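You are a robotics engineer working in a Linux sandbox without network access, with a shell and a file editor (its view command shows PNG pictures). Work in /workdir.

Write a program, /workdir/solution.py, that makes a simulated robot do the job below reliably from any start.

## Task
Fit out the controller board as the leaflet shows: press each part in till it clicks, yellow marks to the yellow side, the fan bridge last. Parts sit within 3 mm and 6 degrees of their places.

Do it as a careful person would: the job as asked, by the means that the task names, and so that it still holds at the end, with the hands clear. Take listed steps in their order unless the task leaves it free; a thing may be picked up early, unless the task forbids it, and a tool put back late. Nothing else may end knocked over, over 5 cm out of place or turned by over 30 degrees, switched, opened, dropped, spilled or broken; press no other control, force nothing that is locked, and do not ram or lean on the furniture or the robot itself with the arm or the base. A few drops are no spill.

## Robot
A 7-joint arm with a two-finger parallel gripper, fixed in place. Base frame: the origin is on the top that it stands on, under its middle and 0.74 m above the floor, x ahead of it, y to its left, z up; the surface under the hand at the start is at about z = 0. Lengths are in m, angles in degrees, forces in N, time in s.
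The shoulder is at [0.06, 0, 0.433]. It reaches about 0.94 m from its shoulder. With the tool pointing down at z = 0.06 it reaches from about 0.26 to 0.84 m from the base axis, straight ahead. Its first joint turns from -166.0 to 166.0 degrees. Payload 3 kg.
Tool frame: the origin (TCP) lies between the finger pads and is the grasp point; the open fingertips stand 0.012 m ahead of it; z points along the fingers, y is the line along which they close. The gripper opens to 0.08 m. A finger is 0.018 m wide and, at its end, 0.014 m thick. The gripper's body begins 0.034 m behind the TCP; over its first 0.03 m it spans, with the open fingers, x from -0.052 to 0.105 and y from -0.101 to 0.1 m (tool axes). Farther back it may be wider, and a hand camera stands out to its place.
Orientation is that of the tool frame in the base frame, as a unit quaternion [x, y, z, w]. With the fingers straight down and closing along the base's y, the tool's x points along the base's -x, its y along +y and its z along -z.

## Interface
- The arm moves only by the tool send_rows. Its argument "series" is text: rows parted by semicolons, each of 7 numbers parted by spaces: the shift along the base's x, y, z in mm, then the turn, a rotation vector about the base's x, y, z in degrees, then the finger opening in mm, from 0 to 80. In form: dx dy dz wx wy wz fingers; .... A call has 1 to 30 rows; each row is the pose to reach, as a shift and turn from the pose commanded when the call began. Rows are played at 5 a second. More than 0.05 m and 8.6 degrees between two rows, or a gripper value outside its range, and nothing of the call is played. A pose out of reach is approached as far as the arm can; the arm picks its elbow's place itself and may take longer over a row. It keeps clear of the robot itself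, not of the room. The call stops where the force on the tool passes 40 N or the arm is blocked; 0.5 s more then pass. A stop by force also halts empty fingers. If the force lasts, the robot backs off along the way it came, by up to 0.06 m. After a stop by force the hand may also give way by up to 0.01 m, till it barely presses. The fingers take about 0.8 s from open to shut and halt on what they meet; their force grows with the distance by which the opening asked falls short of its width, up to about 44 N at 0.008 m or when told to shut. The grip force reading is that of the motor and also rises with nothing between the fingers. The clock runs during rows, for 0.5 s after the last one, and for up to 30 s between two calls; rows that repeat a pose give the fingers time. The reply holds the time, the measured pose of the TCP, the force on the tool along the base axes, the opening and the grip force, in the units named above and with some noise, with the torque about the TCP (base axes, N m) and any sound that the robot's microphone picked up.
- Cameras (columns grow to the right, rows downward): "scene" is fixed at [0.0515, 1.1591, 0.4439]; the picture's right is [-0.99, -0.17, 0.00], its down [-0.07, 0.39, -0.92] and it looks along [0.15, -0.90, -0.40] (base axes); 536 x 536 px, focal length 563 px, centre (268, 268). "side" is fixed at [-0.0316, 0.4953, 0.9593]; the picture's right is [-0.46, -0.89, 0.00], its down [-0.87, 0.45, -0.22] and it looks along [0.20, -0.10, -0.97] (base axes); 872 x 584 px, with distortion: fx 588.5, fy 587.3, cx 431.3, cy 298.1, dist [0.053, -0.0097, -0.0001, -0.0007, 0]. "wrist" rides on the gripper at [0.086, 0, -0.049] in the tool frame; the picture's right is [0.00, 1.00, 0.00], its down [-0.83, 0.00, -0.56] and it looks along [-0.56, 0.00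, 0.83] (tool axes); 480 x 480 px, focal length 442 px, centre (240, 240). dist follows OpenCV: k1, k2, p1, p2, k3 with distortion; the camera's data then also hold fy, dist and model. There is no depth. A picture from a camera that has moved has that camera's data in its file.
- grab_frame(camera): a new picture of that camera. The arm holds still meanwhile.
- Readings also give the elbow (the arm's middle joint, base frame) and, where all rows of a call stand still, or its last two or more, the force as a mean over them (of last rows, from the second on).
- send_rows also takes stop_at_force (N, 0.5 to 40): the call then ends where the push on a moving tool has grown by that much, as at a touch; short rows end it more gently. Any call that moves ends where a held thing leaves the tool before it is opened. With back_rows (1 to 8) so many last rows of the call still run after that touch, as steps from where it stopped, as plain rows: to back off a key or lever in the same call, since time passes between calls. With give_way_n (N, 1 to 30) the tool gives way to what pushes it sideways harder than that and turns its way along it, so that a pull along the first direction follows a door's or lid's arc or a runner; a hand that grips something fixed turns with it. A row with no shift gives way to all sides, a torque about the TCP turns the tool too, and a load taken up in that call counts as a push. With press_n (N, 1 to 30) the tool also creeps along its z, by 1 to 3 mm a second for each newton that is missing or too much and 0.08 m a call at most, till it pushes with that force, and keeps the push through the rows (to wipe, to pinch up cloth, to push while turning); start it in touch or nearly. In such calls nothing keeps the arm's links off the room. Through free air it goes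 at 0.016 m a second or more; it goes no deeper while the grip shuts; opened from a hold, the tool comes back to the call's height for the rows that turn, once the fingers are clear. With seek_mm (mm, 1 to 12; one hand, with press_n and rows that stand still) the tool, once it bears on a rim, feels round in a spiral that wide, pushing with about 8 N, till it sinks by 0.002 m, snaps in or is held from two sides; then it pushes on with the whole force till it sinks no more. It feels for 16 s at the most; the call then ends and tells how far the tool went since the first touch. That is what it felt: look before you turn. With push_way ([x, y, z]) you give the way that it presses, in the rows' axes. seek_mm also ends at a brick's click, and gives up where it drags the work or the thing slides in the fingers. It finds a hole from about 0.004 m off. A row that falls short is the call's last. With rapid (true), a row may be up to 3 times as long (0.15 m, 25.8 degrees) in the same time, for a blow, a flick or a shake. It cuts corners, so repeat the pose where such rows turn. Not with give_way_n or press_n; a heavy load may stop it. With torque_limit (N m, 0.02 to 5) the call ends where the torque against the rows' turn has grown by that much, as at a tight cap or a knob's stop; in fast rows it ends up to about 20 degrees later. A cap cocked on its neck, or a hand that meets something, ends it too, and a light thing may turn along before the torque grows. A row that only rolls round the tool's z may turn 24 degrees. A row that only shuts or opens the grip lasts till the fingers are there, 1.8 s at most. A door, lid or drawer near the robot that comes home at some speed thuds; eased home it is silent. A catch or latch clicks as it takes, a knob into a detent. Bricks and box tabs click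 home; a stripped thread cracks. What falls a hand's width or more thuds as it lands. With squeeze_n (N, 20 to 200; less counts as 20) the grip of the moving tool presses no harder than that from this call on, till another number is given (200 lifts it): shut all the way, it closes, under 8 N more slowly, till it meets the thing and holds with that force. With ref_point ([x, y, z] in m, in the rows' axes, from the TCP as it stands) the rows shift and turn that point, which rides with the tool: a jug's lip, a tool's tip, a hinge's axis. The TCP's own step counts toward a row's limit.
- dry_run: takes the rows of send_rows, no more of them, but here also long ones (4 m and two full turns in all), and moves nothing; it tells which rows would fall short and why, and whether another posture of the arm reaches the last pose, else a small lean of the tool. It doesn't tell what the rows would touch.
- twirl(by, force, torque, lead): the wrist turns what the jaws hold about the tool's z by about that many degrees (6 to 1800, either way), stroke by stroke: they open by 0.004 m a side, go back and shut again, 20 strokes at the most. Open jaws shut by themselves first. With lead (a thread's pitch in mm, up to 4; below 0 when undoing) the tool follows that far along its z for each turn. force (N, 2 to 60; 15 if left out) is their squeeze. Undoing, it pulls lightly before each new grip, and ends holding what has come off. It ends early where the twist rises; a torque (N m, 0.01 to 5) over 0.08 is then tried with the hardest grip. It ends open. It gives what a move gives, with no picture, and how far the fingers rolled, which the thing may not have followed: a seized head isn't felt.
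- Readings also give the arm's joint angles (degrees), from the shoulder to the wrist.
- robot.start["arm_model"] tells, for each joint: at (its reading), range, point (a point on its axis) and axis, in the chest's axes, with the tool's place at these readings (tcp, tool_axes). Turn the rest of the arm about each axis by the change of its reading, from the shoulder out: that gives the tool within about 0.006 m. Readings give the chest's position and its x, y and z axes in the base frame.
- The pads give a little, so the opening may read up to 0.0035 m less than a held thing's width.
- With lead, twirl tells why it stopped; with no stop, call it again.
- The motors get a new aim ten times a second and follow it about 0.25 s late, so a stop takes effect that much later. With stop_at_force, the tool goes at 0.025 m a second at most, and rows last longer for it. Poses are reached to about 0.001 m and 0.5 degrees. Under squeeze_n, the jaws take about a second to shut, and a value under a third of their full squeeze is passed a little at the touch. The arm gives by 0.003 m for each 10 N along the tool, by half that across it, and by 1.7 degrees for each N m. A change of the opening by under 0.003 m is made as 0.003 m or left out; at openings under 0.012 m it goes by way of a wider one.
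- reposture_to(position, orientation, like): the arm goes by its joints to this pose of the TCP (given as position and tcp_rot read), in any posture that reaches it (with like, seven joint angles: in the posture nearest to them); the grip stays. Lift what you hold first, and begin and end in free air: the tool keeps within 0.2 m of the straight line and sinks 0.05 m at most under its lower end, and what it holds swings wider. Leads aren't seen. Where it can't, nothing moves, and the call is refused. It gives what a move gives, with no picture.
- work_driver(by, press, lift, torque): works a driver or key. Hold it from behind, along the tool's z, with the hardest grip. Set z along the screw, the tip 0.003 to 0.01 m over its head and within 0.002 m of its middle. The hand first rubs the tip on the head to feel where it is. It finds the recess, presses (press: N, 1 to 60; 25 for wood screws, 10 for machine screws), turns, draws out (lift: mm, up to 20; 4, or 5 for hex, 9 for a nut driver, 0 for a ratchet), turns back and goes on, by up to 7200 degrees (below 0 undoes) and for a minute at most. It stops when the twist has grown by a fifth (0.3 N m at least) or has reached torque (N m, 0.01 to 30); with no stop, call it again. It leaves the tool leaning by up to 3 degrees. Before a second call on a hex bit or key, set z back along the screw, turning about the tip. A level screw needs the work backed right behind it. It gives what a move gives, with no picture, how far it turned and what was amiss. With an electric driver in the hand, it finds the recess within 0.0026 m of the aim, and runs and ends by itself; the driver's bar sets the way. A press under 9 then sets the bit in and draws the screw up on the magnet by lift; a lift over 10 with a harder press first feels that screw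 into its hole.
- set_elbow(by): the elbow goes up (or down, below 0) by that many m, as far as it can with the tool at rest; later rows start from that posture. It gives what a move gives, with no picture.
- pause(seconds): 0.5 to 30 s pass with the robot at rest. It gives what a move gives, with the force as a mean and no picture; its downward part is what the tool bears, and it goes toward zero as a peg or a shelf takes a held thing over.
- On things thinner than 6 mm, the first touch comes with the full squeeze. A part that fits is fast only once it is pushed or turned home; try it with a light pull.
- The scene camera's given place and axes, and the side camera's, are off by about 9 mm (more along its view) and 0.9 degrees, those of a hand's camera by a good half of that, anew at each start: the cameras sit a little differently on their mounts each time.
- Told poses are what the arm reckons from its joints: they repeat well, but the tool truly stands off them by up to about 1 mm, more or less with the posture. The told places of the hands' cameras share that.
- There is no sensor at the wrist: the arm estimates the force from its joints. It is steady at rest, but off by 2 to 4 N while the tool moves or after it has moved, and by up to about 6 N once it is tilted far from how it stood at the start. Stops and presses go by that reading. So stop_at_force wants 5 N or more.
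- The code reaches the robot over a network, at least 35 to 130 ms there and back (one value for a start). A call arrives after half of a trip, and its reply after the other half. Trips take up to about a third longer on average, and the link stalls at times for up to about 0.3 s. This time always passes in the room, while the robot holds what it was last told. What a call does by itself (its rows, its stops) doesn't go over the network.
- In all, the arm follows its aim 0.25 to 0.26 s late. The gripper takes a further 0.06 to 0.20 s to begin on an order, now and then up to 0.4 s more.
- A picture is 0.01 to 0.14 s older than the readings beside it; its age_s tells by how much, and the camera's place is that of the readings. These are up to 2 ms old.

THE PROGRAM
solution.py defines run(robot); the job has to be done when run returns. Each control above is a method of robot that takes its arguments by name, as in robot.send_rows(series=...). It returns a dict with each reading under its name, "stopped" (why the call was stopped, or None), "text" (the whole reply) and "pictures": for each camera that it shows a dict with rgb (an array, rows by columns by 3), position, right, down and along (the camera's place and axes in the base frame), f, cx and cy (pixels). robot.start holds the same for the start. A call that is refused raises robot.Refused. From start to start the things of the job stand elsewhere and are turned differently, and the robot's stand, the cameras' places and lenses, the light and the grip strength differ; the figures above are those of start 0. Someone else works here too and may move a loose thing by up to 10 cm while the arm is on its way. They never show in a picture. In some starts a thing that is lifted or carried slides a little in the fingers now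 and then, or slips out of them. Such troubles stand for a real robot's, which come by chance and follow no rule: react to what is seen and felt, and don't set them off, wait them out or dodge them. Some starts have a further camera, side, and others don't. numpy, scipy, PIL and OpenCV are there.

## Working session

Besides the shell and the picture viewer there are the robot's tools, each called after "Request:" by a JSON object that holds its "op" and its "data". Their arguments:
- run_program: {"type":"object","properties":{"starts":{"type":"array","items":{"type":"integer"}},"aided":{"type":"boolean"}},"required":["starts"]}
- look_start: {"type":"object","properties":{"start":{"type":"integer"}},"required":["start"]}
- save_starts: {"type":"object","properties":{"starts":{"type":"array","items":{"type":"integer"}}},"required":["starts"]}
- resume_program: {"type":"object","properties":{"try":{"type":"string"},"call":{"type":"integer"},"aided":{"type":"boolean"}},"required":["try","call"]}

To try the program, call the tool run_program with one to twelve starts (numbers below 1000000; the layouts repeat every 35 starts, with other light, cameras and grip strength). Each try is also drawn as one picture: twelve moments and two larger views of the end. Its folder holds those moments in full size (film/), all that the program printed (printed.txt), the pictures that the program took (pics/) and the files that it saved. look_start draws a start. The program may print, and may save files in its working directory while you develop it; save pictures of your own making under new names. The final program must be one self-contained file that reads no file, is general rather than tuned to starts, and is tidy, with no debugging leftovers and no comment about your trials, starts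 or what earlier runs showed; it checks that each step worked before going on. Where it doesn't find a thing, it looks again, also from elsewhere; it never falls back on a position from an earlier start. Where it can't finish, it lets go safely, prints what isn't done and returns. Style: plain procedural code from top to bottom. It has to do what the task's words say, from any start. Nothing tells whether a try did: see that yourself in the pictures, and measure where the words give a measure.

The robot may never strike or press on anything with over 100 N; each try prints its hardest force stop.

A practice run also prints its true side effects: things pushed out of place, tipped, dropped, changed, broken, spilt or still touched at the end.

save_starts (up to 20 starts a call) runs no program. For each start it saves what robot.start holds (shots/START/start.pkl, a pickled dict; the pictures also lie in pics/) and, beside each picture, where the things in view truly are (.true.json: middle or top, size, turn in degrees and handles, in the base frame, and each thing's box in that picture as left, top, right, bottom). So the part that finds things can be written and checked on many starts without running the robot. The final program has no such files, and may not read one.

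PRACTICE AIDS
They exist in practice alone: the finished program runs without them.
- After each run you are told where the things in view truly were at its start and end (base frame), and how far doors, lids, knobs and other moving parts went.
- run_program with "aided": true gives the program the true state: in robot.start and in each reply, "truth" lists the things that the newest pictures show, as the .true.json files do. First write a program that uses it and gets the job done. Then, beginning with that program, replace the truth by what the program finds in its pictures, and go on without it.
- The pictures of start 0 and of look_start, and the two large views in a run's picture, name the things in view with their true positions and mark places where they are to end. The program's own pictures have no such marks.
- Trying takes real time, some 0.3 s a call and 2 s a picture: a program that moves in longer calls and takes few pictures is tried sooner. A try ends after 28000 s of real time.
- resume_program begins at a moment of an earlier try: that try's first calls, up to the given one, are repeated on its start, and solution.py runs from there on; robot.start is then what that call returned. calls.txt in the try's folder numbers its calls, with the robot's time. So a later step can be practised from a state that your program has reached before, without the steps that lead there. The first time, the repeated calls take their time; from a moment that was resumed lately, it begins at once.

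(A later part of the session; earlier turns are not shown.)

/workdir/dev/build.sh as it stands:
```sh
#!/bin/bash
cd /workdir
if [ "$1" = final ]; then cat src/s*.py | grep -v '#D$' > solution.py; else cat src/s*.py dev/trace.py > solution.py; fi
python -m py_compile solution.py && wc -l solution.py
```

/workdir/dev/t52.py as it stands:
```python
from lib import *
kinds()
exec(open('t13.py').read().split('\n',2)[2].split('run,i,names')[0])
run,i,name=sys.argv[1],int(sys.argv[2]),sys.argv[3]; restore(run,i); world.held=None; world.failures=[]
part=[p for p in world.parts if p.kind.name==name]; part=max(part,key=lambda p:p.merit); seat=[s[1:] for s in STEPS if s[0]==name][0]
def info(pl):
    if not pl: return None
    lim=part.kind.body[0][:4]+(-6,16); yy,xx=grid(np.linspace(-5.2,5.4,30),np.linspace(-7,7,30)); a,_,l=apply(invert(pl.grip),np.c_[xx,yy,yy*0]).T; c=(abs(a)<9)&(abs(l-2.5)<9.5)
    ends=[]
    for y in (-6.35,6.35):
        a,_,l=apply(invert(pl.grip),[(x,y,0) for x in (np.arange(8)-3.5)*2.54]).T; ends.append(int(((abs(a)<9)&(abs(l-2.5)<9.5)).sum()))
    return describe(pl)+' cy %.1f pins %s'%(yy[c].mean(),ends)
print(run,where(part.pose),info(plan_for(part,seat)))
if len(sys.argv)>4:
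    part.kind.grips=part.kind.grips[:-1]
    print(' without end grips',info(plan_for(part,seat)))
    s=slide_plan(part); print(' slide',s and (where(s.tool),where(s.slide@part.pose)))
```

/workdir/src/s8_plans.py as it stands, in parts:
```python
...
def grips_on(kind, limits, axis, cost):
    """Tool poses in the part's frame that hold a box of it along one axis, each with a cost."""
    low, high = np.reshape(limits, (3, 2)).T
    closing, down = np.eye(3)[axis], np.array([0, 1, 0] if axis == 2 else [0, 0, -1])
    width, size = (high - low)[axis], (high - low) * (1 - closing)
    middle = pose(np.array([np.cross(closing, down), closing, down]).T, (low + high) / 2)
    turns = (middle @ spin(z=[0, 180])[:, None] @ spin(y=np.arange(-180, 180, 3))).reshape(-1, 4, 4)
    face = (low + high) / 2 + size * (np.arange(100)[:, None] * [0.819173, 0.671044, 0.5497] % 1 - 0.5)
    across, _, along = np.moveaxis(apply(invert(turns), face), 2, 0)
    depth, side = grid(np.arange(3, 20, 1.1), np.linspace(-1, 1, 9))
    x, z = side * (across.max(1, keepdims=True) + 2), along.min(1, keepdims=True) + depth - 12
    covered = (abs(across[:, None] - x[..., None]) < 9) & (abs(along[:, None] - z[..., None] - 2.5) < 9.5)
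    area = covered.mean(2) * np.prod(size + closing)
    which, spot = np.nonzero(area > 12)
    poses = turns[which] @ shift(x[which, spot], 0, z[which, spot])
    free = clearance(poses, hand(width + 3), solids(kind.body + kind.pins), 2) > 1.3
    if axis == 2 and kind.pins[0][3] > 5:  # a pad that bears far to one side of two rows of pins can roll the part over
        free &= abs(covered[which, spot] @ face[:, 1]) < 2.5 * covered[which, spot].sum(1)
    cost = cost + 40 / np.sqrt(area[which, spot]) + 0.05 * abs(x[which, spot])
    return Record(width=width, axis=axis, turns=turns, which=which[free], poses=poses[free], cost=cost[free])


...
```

```bash
cd /workdir; grep -n -A3 "^plan.*SKEW" runs/*/log.txt | cut -c1-170 | head -70; grep -n "def describe" -A6 dev/trace.py
```

```text
13:def describe(plan):
14-    B = invert(world.board); a, b = B @ plan.pick, B @ plan.place
15-    st = lambda T: (180 - tilt_of(T)) * np.sign(T[2, 0] + 1e-9)
16-    return '%s w%.0f o%.0f c%.1f pick %+.0f place %+.0f at %s' % (plan.purpose, plan.width, plan.opening, plan.cost, st(a), st(b), where(plan.goal))
17-def keep(views, part, tag):
18-    for p in views:
19-        size = 200; c = apply(seen_from(p, part.pose), part.kind.middle); half = part.kind.radius * 1.25 * p.focal / max(c[2], 30); o = project(p, c) - half; sc = size / 2 / half
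```

```bash
cd /workdir; grep -h -A3 "^plan.*driver lay w2[4-9]\|^plan.*driver lay w3" runs/0[23]*/log.txt runs/04*/log.txt | cut -c1-170 | head -60; grep -c "" runs/054_start313/calls.txt; sed -n 1,5p runs/054_start313/calls.txt | cut -c1-200
```

```text
plan blue driver lay w28 o38 c13.4 pick -1 place -1 at (-150.0 -81.1 20.7) tilt 103 t=666 [p66 t65]
  check moved [ 0.4 -0.3 -0.4] 1.0 [351. 350. 269. 201. 231.] [0.25 0.25 0.17 0.19 0.2 ] [p67 t65]
  grip 19.8 of 27.7 room 2.7 off [-0.4 -0.1  0.3] 
   > in row 12: the force on the tool changed by as much as was asked  [ 1. -0.  2.] 
--
plan red driver lay w25 o35 c14.2 pick -18 place -18 at (-174.0 -86.0 28.0) tilt 180 t=505 [p56 t51]
  check moved [-0.3  0.1  0.1] 1.0 [454. 454. 301. 316. 262.] [0.33 0.33 0.25 0.25 0.21] [p57 t51]
  grip 23.7 of 25.0 room 8.2 off [ 0.1 -0.3 -0.4] 
   > in row 11: the force on the tool changed by as much as was asked  [-0. -0.  0.] 
--
plan red driver lay w29 o39 c23.2 pick +25 place +25 at (-258.0 -81.0 19.9) tilt 94 t=448 [p41 t35]
  check moved [ 0.4 -0.4  0.2] 1.0 [580. 580. 463. 417. 354.] [0.41 0.41 0.35 0.33 0.24] [p42 t35]
  grip 25.3 of 29.3 room 3.8 off [0.4 0.6 1.1] 
   > in row 10: the force on the tool changed by as much as was asked  [0. 0. 1.] 
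--
plan blue driver lay w26 o36 c12.9 pick -5 place -5 at (-198.0 -81.1 20.7) tilt 103 t=71 [p11 t4]
  check moved [-0.4 -0.5 -0. ] 1.0 [242. 318. 221. 199. 229.] [0.2  0.26 0.21 0.21 0.22] [p12 t4]
  grip 20.0 of 25.9 room 2.7 off [ 0.7  0.4 -0.2] 
   > in row 12: the force on the tool changed by as much as was asked  [ 0. -0.  2.] 
373
1 15.7 s grab_frame
2 16.4 s send_rows
3 19.1 s reposture_to
4 19.2 s grab_frame
5 23.2 s reposture_to
```

```bash
cd /workdir/dev; export OMP_NUM_THREADS=1 OPENBLAS_NUM_THREADS=1; sed -i 's/< 2.5 \* covered\[which, spot\]/< 2 * covered[which, spot]/' ../src/s8_plans.py; sed -i "s/'%s w%.0f o%.0f c%.1f pick/'%s%s w%.0f o%.0f c%.1f pick/; s/% (plan.purpose, plan.width/% (plan.purpose, '' if plan.firm else ' SKEW', plan.width/" trace.py
(timeout 200 python t52.py 035_start68 31 "red driver" 2>&1 | tail -1;  timeout 100 python t52.py 034_start49 11 "blue driver" | tail -1; timeout 100 python t52.py 025_start13 23 "blue driver" | tail -1) > /tmp/a.txt &
(for a in "038_start92 11 blue" "035_start66 34 blue" "033_start10 11 blue"; do set -- $a; timeout 100 python t52.py $1 $2 "$3 driver" 2>&1 | tail -1; done) > /tmp/b.txt; wait; cat /tmp/a.txt /tmp/b.txt
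```

```text
035_start68 (-289.8 -69.0 21.2) tilt 103 lay SKEW w29 o39 c15.3 pick -23 place -23 at (-210.0 -81.1 20.7) tilt 103 cy nan pins [0, 0]
034_start49 (-310.1 29.2 6.3) tilt 94 lay w22 o32 c17.1 pick -18 place -18 at (253.2 92.7 19.9) tilt 94 cy -1.9 pins [6, 0]
025_start13 (-331.3 15.0 12.8) tilt 103 lay w22 o32 c16.4 pick -17 place -17 at (-258.0 -81.2 22.9) tilt 105 cy -0.1 pins [0, 3]
038_start92 (-334.9 -20.1 6.9) tilt 88 lay w22 o32 c14.3 pick -4 place -10 at (-282.0 -81.0 19.9) tilt 94 cy -1.8 pins [7, 0]
035_start66 (-293.6 -113.0 6.1) tilt 92 lay w22 o32 c17.1 pick +2 place -5 at (138.0 -81.0 19.9) tilt 94 cy -1.5 pins [4, 0]
033_start10 (-135.6 -113.7 7.4) tilt 87 lay w22 o32 c15.1 pick +5 place +4 at (-138.0 -81.0 19.9) tilt 94 cy -1.0 pins [4, 0]
```

```bash
cd /workdir; dev/build.sh; python -c "import ast;ast.parse(open('solution.py').read())"; wc -l solution.py
```

```text
2004 solution.py
2004 solution.py
```

Request:
{"op": "run_program", "data": {"starts": [348,353]}}

```text
start 348: the program ran to its end; ended at 1514 s after 838 calls; force stops 0; side effects: none; picture: runs/055_start348/film.png
truly, at the start (base frame, m): blue stepper driver middle [0.135, 0.675, 0.027], turned 89.0 degrees; blue stepper driver middle [0.163, 0.812, 0.019], turned 18.0 degrees; blue stepper driver middle [0.101, 0.67, 0.019], turned 52.0 degrees; red stepper driver middle [0.125, 0.81, 0.019], turned 101.0 degrees; red blade fuse middle [0.333, 0.716, 0.003], turned -19.0 degrees; blue blade fuse middle [0.33, 0.439, 0.01], turned -116.0 degrees; grey relay middle [0.256, 0.258, 0.02], turned -103.0 degrees; silver radio module middle [0.282, 0.304, 0.02], turned 178.0 degrees; green terminal plug middle [0.28, 0.369, 0.019], turned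 140.0 degrees; green terminal plug middle [0.218, 0.335, 0.019], turned -25.0 degrees; purple memory stick middle [0.165, 0.258, 0.031], turned -90.0 degrees; orange fan bridge middle [0.284, 0.705, 0.03], turned -90.0 degrees; controller board middle [0.19, 0.52, 0.029], turned -90.0 degrees; controller kit board middle [0.2, 0.52, 0.011], turned -90.0 degrees
truly, at the end (base frame, m): blue stepper driver middle [0.222, 0.541, 0.04], turned -90.0 degrees; blue stepper driver middle [0.222, 0.581, 0.04], turned -90.0 degrees; blue stepper driver middle [0.222, 0.501, 0.04], turned -90.0 degrees; red stepper driver middle [0.222, 0.461, 0.04], turned -90.0 degrees; red blade fuse middle [0.182, 0.592, 0.038], turned -90.0 degrees; blue blade fuse middle [0.182, 0.55, 0.038], turned 90.0 degrees; grey relay middle [0.18, 0.503, 0.043], turned 91.0 degrees; silver radio module middle [0.18, 0.453, 0.037], turned -90.0 degrees; green terminal plug middle [0.144, 0.589, 0.038], turned -90.0 degrees; green terminal plug middle [0.144, 0.545, 0.038], turned -90.0 degrees; purple memory stick middle [0.142, 0.469, 0.044], turned -90.0 degrees; orange fan bridge middle [0.222, 0.521, 0.054], turned 90.0 degrees; controller board middle [0.19, 0.521, 0.029], turned -90.0 degrees; controller kit board middle [0.2, 0.521, 0.011], turned -90.0 degrees; leaflet middle [0.47, 0.471, 0.133], turned -90.0 degrees; blue cloth middle [0.213, 0.965, 0.023], its own corners [[0.137, 0.988, 0.001], [0.144, 0.876, 0.007], [0.291, 0.999, 0.001], [0.198, 1.026, 0.018]], 21% lying open
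All parts are fitted.

start 353: the program ran to its end; ended at 1221 s after 710 calls; force stops 0; side effects: none; picture: runs/055_start353/film.png
truly, at the start (base frame, m): blue stepper driver middle [0.559, 0.371, 0.014], turned 21.0 degrees; blue stepper driver middle [0.532, 0.362, 0.01], turned -164.0 degrees; blue stepper driver middle [0.716, 0.388, 0.014], turned -135.0 degrees; red stepper driver middle [0.431, 0.257, 0.01], turned -162.0 degrees; red blade fuse middle [0.608, 0.243, 0.015], turned -57.0 degrees; blue blade fuse middle [0.644, 0.262, 0.015], turned -97.0 degrees; grey relay middle [0.382, 0.025, 0.03], turned 36.0 degrees; silver radio module middle [0.319, -0.057, 0.02], turned -73.0 degrees; green terminal plug middle [0.403, -0.001, 0.019], turned 77.0 degrees; green terminal plug middle [0.315, 0.053, 0.026], turned -135.0 degrees; purple memory stick middle [0.299, -0.005, 0.031], turned -135.0 degrees; orange fan bridge middle [0.699, 0.227, 0.03], turned -135.0 degrees; controller board middle [0.502, 0.163, 0.029], turned -135.0 degrees; leaflet middle [0.735, -0.027, 0.133], turned -128.0 degrees; controller kit board middle [0.509, 0.155, 0.011], turned -135.0 degrees
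truly, at the end (base frame, m): blue stepper driver middle [0.54, 0.155, 0.04], turned -135.0 degrees; blue stepper driver middle [0.568, 0.183, 0.04], turned -135.0 degrees; blue stepper driver middle [0.511, 0.126, 0.04], turned -135.0 degrees; red stepper driver middle [0.483, 0.098, 0.04], turned -135.0 degrees; red blade fuse middle [0.547, 0.218, 0.038], turned -135.0 degrees; blue blade fuse middle [0.517, 0.189, 0.038], turned -135.0 degrees; grey relay middle [0.483, 0.157, 0.043], turned 45.0 degrees; silver radio module middle [0.448, 0.122, 0.037], turned -135.0 degrees; green terminal plug middle [0.518, 0.244, 0.038], turned -135.0 degrees; green terminal plug middle [0.487, 0.212, 0.038], turned -135.0 degrees; purple memory stick middle [0.432, 0.16, 0.044], turned -135.0 degrees; orange fan bridge middle [0.526, 0.14, 0.054], turned 45.0 degrees; controller board middle [0.503, 0.163, 0.029], turned -135.0 degrees; controller kit board middle [0.51, 0.156, 0.011], turned -135.0 degrees; leaflet middle [0.735, -0.027, 0.133], turned -128.0 degrees
All parts are fitted.
```

```bash
cd /workdir; grep -n "^!\|SKEW" runs/055_start348/log.txt runs/055_start353/log.txt | cut -c1-190; dev/build.sh final; grep -n "#D\|note(\|keep(\|says\|TRACKED\|open(\|pickle" solution.py; awk 'length>120' solution.py | wc -l; python -c "import ast;ast.parse(open('solution.py').read())"; python -m pyflakes solution.py 2>&1 | head; diff dev/final_v2.py solution.py; cp -r src src_v8; cp solution.py dev/final_v3.py
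```

```text
runs/055_start348/log.txt:77:plan red driver lay SKEW w29 o39 c15.3 pick -23 place -23 at (-210.0 -81.1 20.7) tilt 103 t=364 [p30 t28]
runs/055_start348/log.txt:80:plan red driver lay SKEW w31 o41 c25.6 pick +14 place +14 at (-210.0 -81.1 20.7) tilt 103 t=389 [p33 t31]
runs/055_start348/log.txt:118:! dropped [p48 t47]
runs/055_start348/log.txt:172:! dropped [p69 t70]
1919 solution.py
0
python3.13: No module named pyflakes
1350a1351,1352
>     if axis == 2 and kind.pins[0][3] > 5:  # a pad that bears far to one side of two rows of pins can roll the part over
>         free &= abs(covered[which, spot] @ face[:, 1]) < 2 * covered[which, spot].sum(1)
1425c1427,1428
<     """Free places on the kit, turned every way, from which the hand can take the part again in the given ways."""
---
>     """Free places on the kit, turned every way, from which the hand can take the part again in the given ways. A long
>     part that is in the way may also go on the table in front of the kit."""
1430c1433,1436
<         places = places[length(places[:, :3, 3] - away_from) > 110 + size]
---
>         if size > 50:
>             in_front = shift(np.arange(-180, 181, 20), -135)[:, None] @ spin(z=[90, 270])
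>             places = np.concatenate([places, world.board @ in_front.reshape(-1, 4, 4)])
>         places = places[length(places[:, :3, 3] - away_from) > 110 + min(size, 30)]
1434c1440
<     margin = np.minimum(300 - corners[:, 0], 110 - corners[:, 1])
---
>     margin = np.minimum(300 - corners[:, 0], 110 - corners[:, 1]) * (places[:, 2, 3] > world.board[2, 3] + KIT_TOP / 2)
1575c1581
<     x, y, heading = grid((-7, 0, 7), (-12, -6, 0, 6, 12), np.arange(0, 360, 15))
---
>     x, y, heading = grid(np.arange(-12, 13, 4), np.arange(-18, 19, 6), np.arange(0, 360, 15))
1842,1843c1848,1853
<     """Looks closely at a loose part that is in the way and, if it's really there, takes it away from a place."""
<     plan = other.sure and plan_for(other, None, place)
---
>     """Looks closely at a loose part that is in the way or, if that's done, takes it away from a place. False if it
>     can't be taken away."""
>     if not other.sure:
>         inspect(other)
>         return True
>     plan = plan_for(other, None, place)
1846,1847c1856
<     else:
<         inspect(other)
---
>     return bool(plan)
1861c1870,1871
<             clear_away(others[0], seated[:3, 3])
---
>             if not clear_away(others[0], seated[:3, 3]):
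>                 slide_free(others[0])
1869,1871c1879
<             if other:
<                 clear_away(other, middle_of(part))
<             else:
---
>             if not (other and clear_away(other, middle_of(part))):
```

```bash
cd /workdir; for d in runs/041_* runs/054_* runs/055_*; do echo $d $(stat -c %y $d/solution.py | cut -c12-19) $(stat -c %y $d/calls.txt | cut -c12-19) $(ls -tr --full-time $d/pics | sed -n 2p | awk '{print substr($7,1,8)}') $(ls -tr --full-time $d/pics | tail -1 | awk '{print substr($7,1,8)}') $(wc -l < $d/calls.txt); done
```

```text
runs/041_start300 02:30:33 00:00:00 00:00:00 00:00:00 830
runs/041_start301 02:30:37 00:00:00 00:00:00 00:00:00 861
runs/041_start302 02:30:35 00:00:00 00:00:00 00:00:00 930
runs/041_start303 02:30:08 00:00:00 00:00:00 00:00:00 820
runs/041_start304 02:30:08 00:00:00 00:00:00 00:00:00 883
runs/041_start305 02:30:09 00:00:00 00:00:00 00:00:00 758
runs/041_start306 02:30:08 00:00:00 00:00:00 00:00:00 1128
runs/041_start307 02:30:55 00:00:00 00:00:00 00:00:00 782
runs/041_start308 02:30:36 00:00:00 00:00:00 00:00:00 945
runs/041_start309 02:31:05 00:00:00 00:00:00 00:00:00 900
runs/041_start310 02:31:02 00:00:00 00:00:00 00:00:00 869
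runs/041_start311 02:31:04 00:00:00 00:00:00 00:00:00 732
runs/054_start312 06:22:37 00:00:00 00:00:00 00:00:00 811
runs/054_start313 06:22:36 00:00:00 00:00:00 00:00:00 373
runs/054_start314 06:22:57 00:00:00 00:00:00 00:00:00 788
runs/054_start315 06:23:15 00:00:00 00:00:00 00:00:00 830
runs/054_start316 06:23:16 00:00:00 00:00:00 00:00:00 763
runs/054_start317 06:23:18 00:00:00 00:00:00 00:00:00 830
runs/054_start318 06:23:16 00:00:00 00:00:00 00:00:00 399
runs/054_start319 06:22:55 00:00:00 00:00:00 00:00:00 883
runs/054_start320 06:22:37 00:00:00 00:00:00 00:00:00 847
runs/054_start321 06:22:59 00:00:00 00:00:00 00:00:00 664
runs/054_start322 06:22:37 00:00:00 00:00:00 00:00:00 787
runs/054_start323 06:22:57 00:00:00 00:00:00 00:00:00 846
runs/055_start348 07:17:46 00:00:00 00:00:00 00:00:00 835
runs/055_start353 07:17:44 00:00:00 00:00:00 00:00:00 710
```

Request:
{"op": "run_program", "data": {"starts": [324,325,326,327,328,329,330,331,332,333]}}

```text
start 324: the program ran to its end; ended at 1407 s after 834 calls; force stops 0; side effects: none; picture: runs/056_start324/film.png
truly, at the start (base frame, m): blue stepper driver middle [0.652, 0.315, 0.019], turned 134.0 degrees; blue stepper driver middle [0.503, 0.361, 0.019], turned 142.0 degrees; blue stepper driver middle [0.682, 0.394, 0.008], turned -31.0 degrees; red stepper driver middle [0.468, 0.337, 0.019], turned 128.0 degrees; red blade fuse middle [0.588, 0.285, 0.015], turned 106.0 degrees; blue blade fuse middle [0.615, 0.272, 0.015], turned -118.0 degrees; grey relay middle [0.259, -0.023, 0.02], turned 141.0 degrees; silver radio module middle [0.351, -0.053, 0.02], turned 132.0 degrees; green terminal plug middle [0.321, -0.029, 0.019], turned -151.0 degrees; green terminal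 plug middle [0.417, -0.036, 0.011], turned 55.0 degrees; purple memory stick middle [0.228, -0.005, 0.031], turned -135.0 degrees; orange fan bridge middle [0.629, 0.227, 0.03], turned -135.0 degrees; controller board middle [0.431, 0.163, 0.029], turned -135.0 degrees; leaflet middle [0.548, -0.108, 0.133], turned -128.0 degrees; controller kit board middle [0.438, 0.155, 0.011], turned -135.0 degrees
truly, at the end (base frame, m): blue stepper driver middle [0.441, 0.126, 0.04], turned -135.0 degrees; blue stepper driver middle [0.469, 0.155, 0.04], turned -135.0 degrees; blue stepper driver middle [0.497, 0.183, 0.04], turned -135.0 degrees; red stepper driver middle [0.412, 0.098, 0.04], turned -135.0 degrees; red blade fuse middle [0.476, 0.218, 0.038], turned -135.0 degrees; blue blade fuse middle [0.446, 0.188, 0.038], turned -134.0 degrees; grey relay middle [0.412, 0.157, 0.043], turned -135.0 degrees; silver radio module middle [0.377, 0.122, 0.037], turned -135.0 degrees; green terminal plug middle [0.448, 0.244, 0.038], turned -135.0 degrees; green terminal plug middle [0.417, 0.213, 0.038], turned -135.0 degrees; purple memory stick middle [0.361, 0.16, 0.044], turned -135.0 degrees; orange fan bridge middle [0.455, 0.14, 0.054], turned -135.0 degrees; controller board middle [0.432, 0.163, 0.029], turned -135.0 degrees; controller kit board middle [0.439, 0.156, 0.011], turned -135.0 degrees; leaflet middle [0.548, -0.108, 0.133], turned -128.0 degrees; blue cloth middle [0.763, 0.46, 0.023], its own corners [[0.725, 0.531, 0.001], [0.651, 0.446, 0.007], [0.841, 0.43, 0.001], [0.795, 0.515, 0.018]], 21% lying open
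All parts are fitted.

start 325: the program ran to its end; ended at 1342 s after 797 calls; force stops 0; side effects: none; picture: runs/056_start325/film.png
truly, at the start (base frame, m): blue stepper driver middle [0.45, 0.412, 0.008], turned -48.0 degrees; blue stepper driver middle [0.577, 0.506, 0.019], turned -110.0 degrees; blue stepper driver middle [0.545, 0.476, 0.019], turned -95.0 degrees; red stepper driver middle [0.347, 0.337, 0.008], turned -96.0 degrees; red blade fuse middle [0.579, 0.18, 0.003], turned 173.0 degrees; blue blade fuse middle [0.618, 0.343, 0.015], turned -146.0 degrees; grey relay middle [0.309, 0.144, 0.02], turned -100.0 degrees; silver radio module middle [0.376, 0.045, 0.02], turned -160.0 degrees; green terminal plug middle [0.306, -0.015, 0.019], turned -81.0 degrees; green terminal plug middle [0.317, 0.037, 0.019], turned 155.0 degrees; purple memory stick middle [0.228, 0.066, 0.031], turned -135.0 degrees; orange fan bridge middle [0.629, 0.298, 0.03], turned -135.0 degrees; controller board middle [0.431, 0.233, 0.029], turned -135.0 degrees; controller kit board middle [0.438, 0.226, 0.011], turned -135.0 degrees
truly, at the end (base frame, m): blue stepper driver middle [0.497, 0.253, 0.04], turned -135.0 degrees; blue stepper driver middle [0.469, 0.225, 0.04], turned -135.0 degrees; blue stepper driver middle [0.441, 0.197, 0.04], turned -135.0 degrees; red stepper driver middle [0.412, 0.169, 0.04], turned -135.0 degrees; red blade fuse middle [0.476, 0.289, 0.038], turned -135.0 degrees; blue blade fuse middle [0.447, 0.259, 0.038], turned 45.0 degrees; grey relay middle [0.412, 0.228, 0.043], turned -135.0 degrees; silver radio module middle [0.377, 0.193, 0.037], turned -135.0 degrees; green terminal plug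 middle [0.448, 0.314, 0.038], turned -135.0 degrees; green terminal plug middle [0.417, 0.283, 0.038], turned -135.0 degrees; purple memory stick middle [0.362, 0.231, 0.044], turned -135.0 degrees; orange fan bridge middle [0.455, 0.211, 0.054], turned -135.0 degrees; controller board middle [0.432, 0.234, 0.029], turned -135.0 degrees; controller kit board middle [0.439, 0.226, 0.011], turned -135.0 degrees; leaflet middle [0.606, -0.01, 0.133], turned -141.0 degrees
All parts are fitted.

start 326: the program ran to its end; ended at 1457 s after 850 calls; force stops 0; side effects: none; picture: runs/056_start326/film.png
truly, at the start (base frame, m): blue stepper driver middle [0.436, -0.623, 0.019], turned -16.0 degrees; blue stepper driver middle [0.464, -0.469, 0.019], turned 178.0 degrees; blue stepper driver middle [0.498, -0.411, 0.008], turned 130.0 degrees; red stepper driver middle [0.499, -0.608, 0.011], turned 7.0 degrees; red blade fuse middle [0.255, -0.585, 0.003], turned -179.0 degrees; blue blade fuse middle [0.143, -0.328, 0.015], turned -141.0 degrees; grey relay middle [0.097, -0.315, 0.02], turned -138.0 degrees; silver radio module middle [0.051, -0.209, 0.02], turned -130.0 degrees; green terminal plug middle [0.048, -0.281, 0.019], turned 37.0 degrees; green terminal plug middle [0.159, -0.209, 0.026], turned 135.0 degrees; purple memory stick middle [0.101, -0.193, 0.031], turned 135.0 degrees; orange fan bridge middle [0.333, -0.593, 0.03], turned 135.0 degrees; controller board middle [0.269, -0.396, 0.029], turned 135.0 degrees; controller kit board middle [0.262, -0.403, 0.011], turned 135.0 degrees; leaflet middle [0.067, -0.591, 0.133], turned 135.0 degrees
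truly, at the end (base frame, m): blue stepper driver middle [0.233, -0.405, 0.04], turned 135.0 degrees; blue stepper driver middle [0.261, -0.433, 0.04], turned 135.0 degrees; blue stepper driver middle [0.289, -0.462, 0.04], turned 135.0 degrees; red stepper driver middle [0.204, -0.377, 0.04], turned 135.0 degrees; red blade fuse middle [0.325, -0.441, 0.038], turned 135.0 degrees; blue blade fuse middle [0.295, -0.411, 0.038], turned -45.0 degrees; grey relay middle [0.264, -0.377, 0.043], turned 135.0 degrees; silver radio module middle [0.228, -0.342, 0.037], turned 135.0 degrees; green terminal plug middle [0.35, -0.412, 0.038], turned 135.0 degrees; green terminal plug middle [0.319, -0.381, 0.038], turned 135.0 degrees; purple memory stick middle [0.267, -0.326, 0.044], turned 135.0 degrees; orange fan bridge middle [0.247, -0.419, 0.054], turned -45.0 degrees; controller board middle [0.269, -0.397, 0.029], turned 135.0 degrees; controller kit board middle [0.262, -0.403, 0.011], turned 135.0 degrees; leaflet middle [0.065, -0.593, 0.133], turned 134.0 degrees
All parts are fitted.

start 327: the program ran to its end; ended at 1484 s after 858 calls; force stops 0; side effects: none; picture: runs/056_start327/film.png
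truly, at the start (base frame, m): blue stepper driver middle [0.63, 0.443, 0.019], turned 56.0 degrees; blue stepper driver middle [0.449, 0.497, 0.007], turned 36.0 degrees; blue stepper driver middle [0.621, 0.551, 0.011], turned 129.0 degrees; red stepper driver middle [0.474, 0.513, 0.011], turned -106.0 degrees; red blade fuse middle [0.512, 0.198, 0.003], turned 165.0 degrees; blue blade fuse middle [0.552, 0.269, 0.015], turned -95.0 degrees; grey relay middle [0.265, 0.186, 0.02], turned 132.0 degrees; silver radio module middle [0.347, 0.093, 0.02], turned -44.0 degrees; green terminal plug middle [0.28, 0.075, 0.019], turned -165.0 degrees; green terminal plug middle [0.374, 0.13, 0.019], turned 54.0 degrees; purple memory stick middle [0.228, 0.136, 0.031], turned -135.0 degrees; orange fan bridge middle [0.629, 0.368, 0.03], turned -135.0 degrees; controller board middle [0.431, 0.304, 0.029], turned -135.0 degrees; controller kit board middle [0.438, 0.297, 0.011], turned -135.0 degrees
truly, at the end (base frame, m): blue stepper driver middle [0.497, 0.324, 0.04], turned -135.0 degrees; blue stepper driver middle [0.441, 0.268, 0.04], turned -135.0 degrees; blue stepper driver middle [0.469, 0.296, 0.04], turned -135.0 degrees; red stepper driver middle [0.413, 0.24, 0.04], turned -135.0 degrees; red blade fuse middle [0.476, 0.36, 0.038], turned 45.0 degrees; blue blade fuse middle [0.447, 0.33, 0.038], turned 45.0 degrees; grey relay middle [0.413, 0.299, 0.043], turned -135.0 degrees; silver radio module middle [0.377, 0.264, 0.037], turned -135.0 degrees; green terminal plug middle [0.417, 0.354, 0.038], turned -135.0 degrees; green terminal plug middle [0.448, 0.385, 0.038], turned -135.0 degrees; purple memory stick middle [0.362, 0.302, 0.044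], turned -135.0 degrees; orange fan bridge middle [0.455, 0.282, 0.054], turned -135.0 degrees; controller board middle [0.432, 0.305, 0.029], turned -135.0 degrees; controller kit board middle [0.439, 0.297, 0.011], turned -135.0 degrees; leaflet middle [0.698, 0.151, 0.133], turned -131.0 degrees
All parts are fitted.

start 328: the program ran to its end; ended at 1308 s after 775 calls; force stops 0; side effects: none; picture: runs/056_start328/film.png
truly, at the start (base frame, m): blue stepper driver middle [0.252, 0.798, 0.01], turned -143.0 degrees; blue stepper driver middle [0.146, 0.601, 0.019], turned 69.0 degrees; blue stepper driver middle [0.142, 0.644, 0.019], turned -4.0 degrees; red stepper driver middle [0.261, 0.784, 0.011], turned 7.0 degrees; red blade fuse middle [0.379, 0.443, 0.003], turned -81.0 degrees; blue blade fuse middle [0.362, 0.52, 0.013], turned 51.0 degrees; grey relay middle [0.26, 0.213, 0.02], turned 174.0 degrees; silver radio module middle [0.321, 0.236, 0.02], turned -153.0 degrees; green terminal plug middle [0.272, 0.3, 0.019], turned -43.0 degrees; green terminal plug middle [0.308, 0.282, 0.019], turned -177.0 degrees; purple memory stick middle [0.215, 0.208, 0.031], turned -90.0 degrees; orange fan bridge middle [0.334, 0.655, 0.03], turned -90.0 degrees; leaflet middle [0.532, 0.399, 0.133], turned -85.0 degrees; controller board middle [0.24, 0.47, 0.029], turned -90.0 degrees; controller kit board middle [0.25, 0.47, 0.011], turned -90.0 degrees
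truly, at the end (base frame, m): blue stepper driver middle [0.272, 0.491, 0.04], turned -90.0 degrees; blue stepper driver middle [0.272, 0.451, 0.04], turned -90.0 degrees; blue stepper driver middle [0.272, 0.531, 0.04], turned -90.0 degrees; red stepper driver middle [0.272, 0.411, 0.04], turned -90.0 degrees; red blade fuse middle [0.232, 0.542, 0.038], turned -90.0 degrees; blue blade fuse middle [0.232, 0.499, 0.038], turned -90.0 degrees; grey relay middle [0.23, 0.453, 0.043], turned 90.0 degrees; silver radio module middle [0.23, 0.403, 0.037], turned -90.0 degrees; green terminal plug middle [0.194, 0.495, 0.038], turned -89.0 degrees; green terminal plug middle [0.194, 0.539, 0.038], turned -90.0 degrees; purple memory stick middle [0.192, 0.419, 0.044], turned -91.0 degrees; orange fan bridge middle [0.272, 0.471, 0.054], turned -90.0 degrees; controller board middle [0.24, 0.471, 0.029], turned -90.0 degrees; controller kit board middle [0.25, 0.471, 0.011], turned -90.0 degrees; leaflet middle [0.532, 0.399, 0.133], turned -85.0 degrees; blue cloth middle [0.263, 0.915, 0.023], its own corners [[0.187, 0.939, 0.001], [0.194, 0.826, 0.007], [0.341, 0.949, 0.001], [0.248, 0.976, 0.018]], 21% lying open
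All parts are fitted.

start 329: the program ran to its end; ended at 1607 s after 933 calls; force stops 1, the hardest at 51 N; side effects: none; picture: runs/056_start329/film.png
truly, at the start (base frame, m): blue stepper driver middle [0.143, 0.597, 0.019], turned 81.0 degrees; blue stepper driver middle [0.264, 0.782, 0.008], turned 81.0 degrees; blue stepper driver middle [0.146, 0.733, 0.019], turned 124.0 degrees; red stepper driver middle [0.135, 0.51, 0.011], turned -90.0 degrees; red blade fuse middle [0.357, 0.453, 0.015], turned -150.0 degrees; blue blade fuse middle [0.283, 0.612, 0.015], turned 100.0 degrees; grey relay middle [0.283, 0.211, 0.02], turned -36.0 degrees; silver radio module middle [0.248, 0.158, 0.008], turned 178.0 degrees; green terminal plug middle [0.298, 0.283, 0.019], turned -136.0 degrees; green terminal plug middle [0.351, 0.313, 0.019], turned 25.0 degrees; purple memory stick middle [0.215, 0.208, 0.031], turned -90.0 degrees; orange fan bridge middle [0.334, 0.655, 0.03], turned -90.0 degrees; controller board middle [0.24, 0.47, 0.029], turned -90.0 degrees; controller kit board middle [0.25, 0.47, 0.011], turned -90.0 degrees; leaflet middle [0.521, 0.517, 0.133], turned -92.0 degrees
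truly, at the end (base frame, m): blue stepper driver middle [0.272, 0.491, 0.04], turned -90.0 degrees; blue stepper driver middle [0.272, 0.531, 0.04], turned -90.0 degrees; blue stepper driver middle [0.272, 0.451, 0.04], turned -90.0 degrees; red stepper driver middle [0.272, 0.411, 0.04], turned -90.0 degrees; red blade fuse middle [0.232, 0.542, 0.038], turned -90.0 degrees; blue blade fuse middle [0.232, 0.5, 0.038], turned 90.0 degrees; grey relay middle [0.23, 0.453, 0.043], turned -90.0 degrees; silver radio module middle [0.23, 0.403, 0.037], turned -90.0 degrees; green terminal plug middle [0.194, 0.495, 0.038], turned -90.0 degrees; green terminal plug middle [0.194, 0.54, 0.038], turned -90.0 degrees; purple memory stick middle [0.192, 0.419, 0.044], turned -90.0 degrees; orange fan bridge middle [0.272, 0.471, 0.054], turned 90.0 degrees; controller board middle [0.24, 0.471, 0.029], turned -90.0 degrees; controller kit board middle [0.25, 0.471, 0.011], turned -90.0 degrees; leaflet middle [0.521, 0.517, 0.133], turned -92.0 degrees; blue cloth middle [0.263, 0.915, 0.023], its own corners [[0.187, 0.939, 0.001], [0.194, 0.826, 0.007], [0.341, 0.949, 0.001], [0.248, 0.976, 0.018]], 21% lying open
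All parts are fitted.

start 330: the program ran to its end; ended at 1215 s after 711 calls; force stops 0; side effects: none; picture: runs/056_start330/film.png
truly, at the start (base frame, m): blue stepper driver middle [0.125, 0.812, 0.008], turned -176.0 degrees; blue stepper driver middle [0.12, 0.574, 0.01], turned 40.0 degrees; blue stepper driver middle [0.123, 0.716, 0.01], turned -80.0 degrees; red stepper driver middle [0.205, 0.754, 0.019], turned 115.0 degrees; red blade fuse middle [0.267, 0.698, 0.015], turned -179.0 degrees; blue blade fuse middle [0.332, 0.528, 0.015], turned -5.0 degrees; grey relay middle [0.358, 0.283, 0.02], turned -124.0 degrees; silver radio module middle [0.342, 0.239, 0.02], turned 10.0 degrees; green terminal plug middle [0.213, 0.25, 0.019], turned 77.0 degrees; green terminal plug middle [0.298, 0.234, 0.019], turned -131.0 degrees; purple memory stick middle [0.215, 0.208, 0.031], turned -90.0 degrees; orange fan bridge middle [0.334, 0.655, 0.03], turned -90.0 degrees; leaflet middle [0.519, 0.407, 0.133], turned -82.0 degrees; controller board middle [0.24, 0.47, 0.029], turned -90.0 degrees; controller kit board middle [0.25, 0.47, 0.011], turned -90.0 degrees
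truly, at the end (base frame, m): blue stepper driver middle [0.272, 0.531, 0.04], turned -90.0 degrees; blue stepper driver middle [0.272, 0.451, 0.04], turned -90.0 degrees; blue stepper driver middle [0.272, 0.491, 0.04], turned -90.0 degrees; red stepper driver middle [0.272, 0.411, 0.04], turned -90.0 degrees; red blade fuse middle [0.232, 0.541, 0.038], turned 90.0 degrees; blue blade fuse middle [0.299, 0.2, 0.015], turned 29.0 degrees; grey relay middle [0.358, 0.283, 0.02], turned -124.0 degrees; silver radio module middle [0.342, 0.239, 0.02], turned 10.0 degrees; green terminal plug middle [0.213, 0.25, 0.019], turned 77.0 degrees; green terminal plug middle [0.297, 0.235, 0.019], turned -130.0 degrees; purple memory stick middle [0.215, 0.208, 0.031], turned -90.0 degrees; orange fan bridge middle [0.334, 0.655, 0.03], turned -90.0 degrees; leaflet middle [0.519, 0.407, 0.133], turned -82.0 degrees; controller board middle [0.24, 0.47, 0.029], turned -90.0 degrees; controller kit board middle [0.25, 0.47, 0.011], turned -90.0 degrees
Not fitted: blue fuse, radio, relay, memory stick, plug, plug, fan bridge

start 331: the program ran to its end; ended at 1398 s after 837 calls; force stops 1, the hardest at 40 N; side effects: none; picture: runs/056_start331/film.png
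truly, at the start (base frame, m): blue stepper driver middle [0.601, 0.551, 0.019], turned 132.0 degrees; blue stepper driver middle [0.424, 0.488, 0.008], turned -133.0 degrees; blue stepper driver middle [0.501, 0.506, 0.019], turned 178.0 degrees; red stepper driver middle [0.351, 0.427, 0.008], turned 136.0 degrees; red blade fuse middle [0.51, 0.245, 0.015], turned -176.0 degrees; blue blade fuse middle [0.628, 0.301, 0.003], turned -50.0 degrees; grey relay middle [0.318, 0.143, 0.02], turned 148.0 degrees; silver radio module middle [0.243, 0.042, 0.008], turned -167.0 degrees; green terminal plug middle [0.21, 0.162, 0.019], turned -136.0 degrees; green terminal plug middle [0.385, 0.11, 0.019], turned 65.0 degrees; purple memory stick middle [0.228, 0.136, 0.031], turned -135.0 degrees; orange fan bridge middle [0.629, 0.368, 0.03], turned -135.0 degrees; leaflet middle [0.653, 0.086, 0.133], turned -140.0 degrees; controller board middle [0.431, 0.304, 0.029], turned -135.0 degrees; controller kit board middle [0.438, 0.297, 0.011], turned -135.0 degrees
truly, at the end (base frame, m): blue stepper driver middle [0.469, 0.296, 0.04], turned -135.0 degrees; blue stepper driver middle [0.498, 0.324, 0.04], turned -135.0 degrees; blue stepper driver middle [0.441, 0.268, 0.04], turned -135.0 degrees; red stepper driver middle [0.413, 0.239, 0.04], turned -135.0 degrees; red blade fuse middle [0.477, 0.36, 0.038], turned -135.0 degrees; blue blade fuse middle [0.447, 0.33, 0.038], turned -135.0 degrees; grey relay middle [0.413, 0.299, 0.043], turned 45.0 degrees; silver radio module middle [0.377, 0.264, 0.037], turned -135.0 degrees; green terminal plug middle [0.448, 0.385, 0.038], turned -135.0 degrees; green terminal plug middle [0.417, 0.354, 0.038], turned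 -135.0 degrees; purple memory stick middle [0.362, 0.302, 0.044], turned -135.0 degrees; orange fan bridge middle [0.455, 0.282, 0.054], turned -135.0 degrees; controller board middle [0.432, 0.304, 0.029], turned -135.0 degrees; controller kit board middle [0.439, 0.297, 0.011], turned -135.0 degrees; leaflet middle [0.653, 0.086, 0.133], turned -140.0 degrees; blue cloth middle [0.763, 0.601, 0.023], its own corners [[0.725, 0.672, 0.001], [0.651, 0.588, 0.007], [0.841, 0.571, 0.001], [0.795, 0.656, 0.018]], 21% lying open
All parts are fitted.

start 332: the program ran to its end; ended at 1438 s after 843 calls; force stops 0; side effects: none; picture: runs/056_start332/film.png
truly, at the start (base frame, m): blue stepper driver middle [0.161, 0.634, 0.019], turned 15.0 degrees; blue stepper driver middle [0.12, 0.595, 0.007], turned 74.0 degrees; blue stepper driver middle [0.129, 0.449, 0.012], turned 82.0 degrees; red stepper driver middle [0.307, 0.79, 0.011], turned -166.0 degrees; red blade fuse middle [0.288, 0.626, 0.015], turned -87.0 degrees; blue blade fuse middle [0.347, 0.469, 0.015], turned -109.0 degrees; grey relay middle [0.279, 0.209, 0.02], turned 34.0 degrees; silver radio module middle [0.262, 0.125, 0.008], turned -127.0 degrees; green terminal plug middle [0.289, 0.323, 0.019], turned 115.0 degrees; green terminal plug middle [0.209, 0.258, 0.019], turned -36.0 degrees; purple memory stick middle [0.215, 0.208, 0.031], turned -90.0 degrees; orange fan bridge middle [0.334, 0.655, 0.03], turned -90.0 degrees; leaflet middle [0.523, 0.444, 0.133], turned -101.0 degrees
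truly, at the end (base frame, m): blue stepper driver middle [0.272, 0.491, 0.04], turned -90.0 degrees; blue stepper driver middle [0.272, 0.531, 0.04], turned -90.0 degrees; blue stepper driver middle [0.272, 0.451, 0.04], turned -90.0 degrees; red stepper driver middle [0.272, 0.411, 0.04], turned -90.0 degrees; red blade fuse middle [0.232, 0.541, 0.038], turned 91.0 degrees; blue blade fuse middle [0.232, 0.499, 0.038], turned -90.0 degrees; grey relay middle [0.23, 0.453, 0.043], turned 90.0 degrees; silver radio module middle [0.23, 0.403, 0.037], turned -90.0 degrees; green terminal plug middle [0.194, 0.539, 0.038], turned -90.0 degrees; green terminal plug middle [0.194, 0.495, 0.038], turned -90.0 degrees; purple memory stick middle [0.192, 0.419, 0.044], turned -90.0 degrees; orange fan bridge middle [0.272, 0.471, 0.054], turned -90.0 degrees; controller board middle [0.24, 0.471, 0.029], turned -90.0 degrees; controller kit board middle [0.25, 0.471, 0.011], turned -90.0 degrees; leaflet middle [0.523, 0.444, 0.133], turned -101.0 degrees; blue cloth middle [0.263, 0.915, 0.023], its own corners [[0.187, 0.939, 0.001], [0.194, 0.826, 0.007], [0.341, 0.949, 0.001], [0.248, 0.976, 0.018]], 21% lying open
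All parts are fitted.

start 333: the program ran to its end; ended at 1242 s after 762 calls; force stops 0; side effects: none; picture: runs/056_start333/film.png
truly, at the start (base frame, m): blue stepper driver middle [0.665, 0.363, 0.019], turned -17.0 degrees; blue stepper driver middle [0.716, 0.322, 0.019], turned 88.0 degrees; blue stepper driver middle [0.488, 0.284, 0.019], turned 145.0 degrees; red stepper driver middle [0.55, 0.351, 0.019], turned 123.0 degrees; red blade fuse middle [0.651, 0.304, 0.025], turned -135.0 degrees; blue blade fuse middle [0.688, 0.199, 0.015], turned -180.0 degrees; grey relay middle [0.331, -0.079, 0.02], turned -88.0 degrees; silver radio module middle [0.417, 0.024, 0.02], turned -22.0 degrees; green terminal plug middle [0.354, 0.092, 0.026], turned -135.0 degrees; green terminal plug middle [0.444, -0.045, 0.019], turned -75.0 degrees; purple memory stick middle [0.299, -0.005, 0.031], turned -135.0 degrees; orange fan bridge middle [0.61, 0.101, 0.022], turned -130.0 degrees; controller board middle [0.502, 0.163, 0.029], turned -135.0 degrees; controller kit board middle [0.509, 0.156, 0.011], turned -135.0 degrees
truly, at the end (base frame, m): blue stepper driver middle [0.54, 0.155, 0.04], turned -135.0 degrees; blue stepper driver middle [0.511, 0.127, 0.04], turned -135.0 degrees; blue stepper driver middle [0.568, 0.183, 0.04], turned -135.0 degrees; red stepper driver middle [0.483, 0.098, 0.04], turned -135.0 degrees; red blade fuse middle [0.547, 0.219, 0.038], turned -135.0 degrees; blue blade fuse middle [0.517, 0.189, 0.038], turned 45.0 degrees; grey relay middle [0.483, 0.158, 0.043], turned 45.0 degrees; silver radio module middle [0.448, 0.122, 0.037], turned -135.0 degrees; green terminal plug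 middle [0.488, 0.213, 0.038], turned -135.0 degrees; green terminal plug middle [0.519, 0.244, 0.038], turned -135.0 degrees; purple memory stick middle [0.432, 0.161, 0.044], turned -135.0 degrees; orange fan bridge middle [0.525, 0.141, 0.054], turned -135.0 degrees; controller board middle [0.503, 0.163, 0.029], turned -135.0 degrees; controller kit board middle [0.51, 0.156, 0.011], turned -135.0 degrees; leaflet middle [0.709, -0.065, 0.133], turned -141.0 degrees
All parts are fitted.
```

```bash
cd /workdir; cmp solution.py dev/final_v3.py && echo same; cat runs/056_start330/printed.txt; ls runs/056_start330/pics | grep -c wrist.png; cat dev/raw.py; tail -150 runs/056_start330/calls.txt | awk '{printf "%s:%s:%s ", $1,$2,substr($4,1,4)}'
```

```text
same
Not fitted: blue fuse, radio, relay, memory stick, plug, plug, fan bridge
105
import sys,glob,os,cv2,numpy as np
run=sys.argv[1]; F=sorted(glob.glob(f'/workdir/runs/{run}/pics/*_wrist.png'),key=lambda f:int(os.path.basename(f).split('_')[0]))
idx=[]
for a in sys.argv[2:]:
    idx+=list(range(int(a.split('-')[0]),int(a.split('-')[-1])+1))
ims=[]
for i in idx:
    im=cv2.resize(cv2.imread(F[i]),(300,300)); cv2.putText(im,str(i),(2,14),0,0.5,(0,0,0),3); cv2.putText(im,str(i),(2,14),0,0.5,(255,255,255),1); ims.append(im)
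c=5; ims+=[ims[0]*0]*(-len(ims)%c)
cv2.imwrite('/workdir/pics/a.png',np.vstack([np.hstack(ims[i:i+c]) for i in range(0,len(ims),c)]))
561:968.4:grab 562:971.0:send 563:971.8:send 564:972.6:send 565:973.4:send 566:975.2:send 567:977.6:send 568:979.1:repo 569:980.1:repo 570:981.6:send 571:984.6:send 572:986.0:send 573:987.6:send 574:989.4:send 575:991.4:repo 576:991.5:grab 577:994.3:repo 578:995.5:repo 579:995.6:grab 580:1000.0:send 581:1003.2:repo 582:1006.4:repo 583:1006.5:grab 584:1009.1:send 585:1009.9:send 586:1010.7:send 587:1011.6:send 588:1013.0:send 589:1015.4:send 590:1017.5:repo 591:1018.9:send 592:1022.3:send 593:1023.5:send 594:1025.1:send 595:1027.0:send 596:1029.0:repo 597:1030.0:repo 598:1030.1:grab 599:1032.5:repo 600:1033.7:repo 601:1033.8:grab 602:1039.5:send 603:1040.8:repo 604:1040.9:grab 605:1043.5:send 606:1044.3:send 607:1045.1:send 608:1046.0:send 609:1047.2:send 610:1049.7:send 611:1050.6:repo 612:1052.0:send 613:1055.5:send 614:1056.7:send 615:1058.3:send 616:1060.1:send 617:1061.5:repo 618:1063.6:repo 619:1063.7:grab 620:1066.0:repo 621:1067.2:repo 622:1067.3:grab 623:1072.7:send 624:1074.8:repo 625:1074.9:grab 626:1077.4:send 627:1078.2:send 628:1079.7:send 629:1082.2:send 630:1083.5:repo 631:1085.0:send 632:1088.1:send 633:1089.5:send 634:1091.1:send 635:1092.9:send 636:1094.7:repo 637:1095.6:repo 638:1095.8:grab 639:1098.0:repo 640:1099.3:repo 641:1099.4:grab 642:1103.8:send 643:1105.2:repo 644:1105.3:grab 645:1107.9:send 646:1108.7:send 647:1109.5:send 648:1110.3:send 649:1111.8:send 650:1114.2:send 651:1115.3:repo 652:1116.7:send 653:1119.7:send 654:1121.1:send 655:1122.7:send 656:1124.5:send 657:1126.5:repo 658:1127.4:repo 659:1127.5:grab 660:1129.8:repo 661:1131.0:repo 662:1131.1:grab 663:1137.2:send 664:1142.0:repo 665:1142.1:grab 666:1144.6:send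 667:1145.4:send 668:1146.2:send 669:1147.0:send 670:1148.2:send 671:1150.6:send 672:1151.7:repo 673:1153.2:send 674:1156.4:send 675:1157.7:send 676:1159.2:send 677:1161.0:send 678:1162.4:repo 679:1162.5:grab 680:1163.8:repo 681:1165.9:repo 682:1168.0:repo 683:1168.9:repo 684:1169.0:grab 685:1173.1:send 686:1174.0:repo 687:1175.9:repo 688:1177.8:repo 689:1178.9:repo 690:1179.0:grab 691:1181.6:send 692:1182.4:send 693:1183.2:send 694:1184.0:send 695:1185.2:send 696:1187.8:send 697:1188.8:repo 698:1190.2:send 699:1193.1:send 700:1194.3:send 701:1195.9:send 702:1197.8:send 703:1200.8:repo 704:1201.8:repo 705:1201.9:grab 706:1204.0:repo 707:1205.5:repo 708:1205.6:grab 709:1213.7:send 710:1214.7:send 
```

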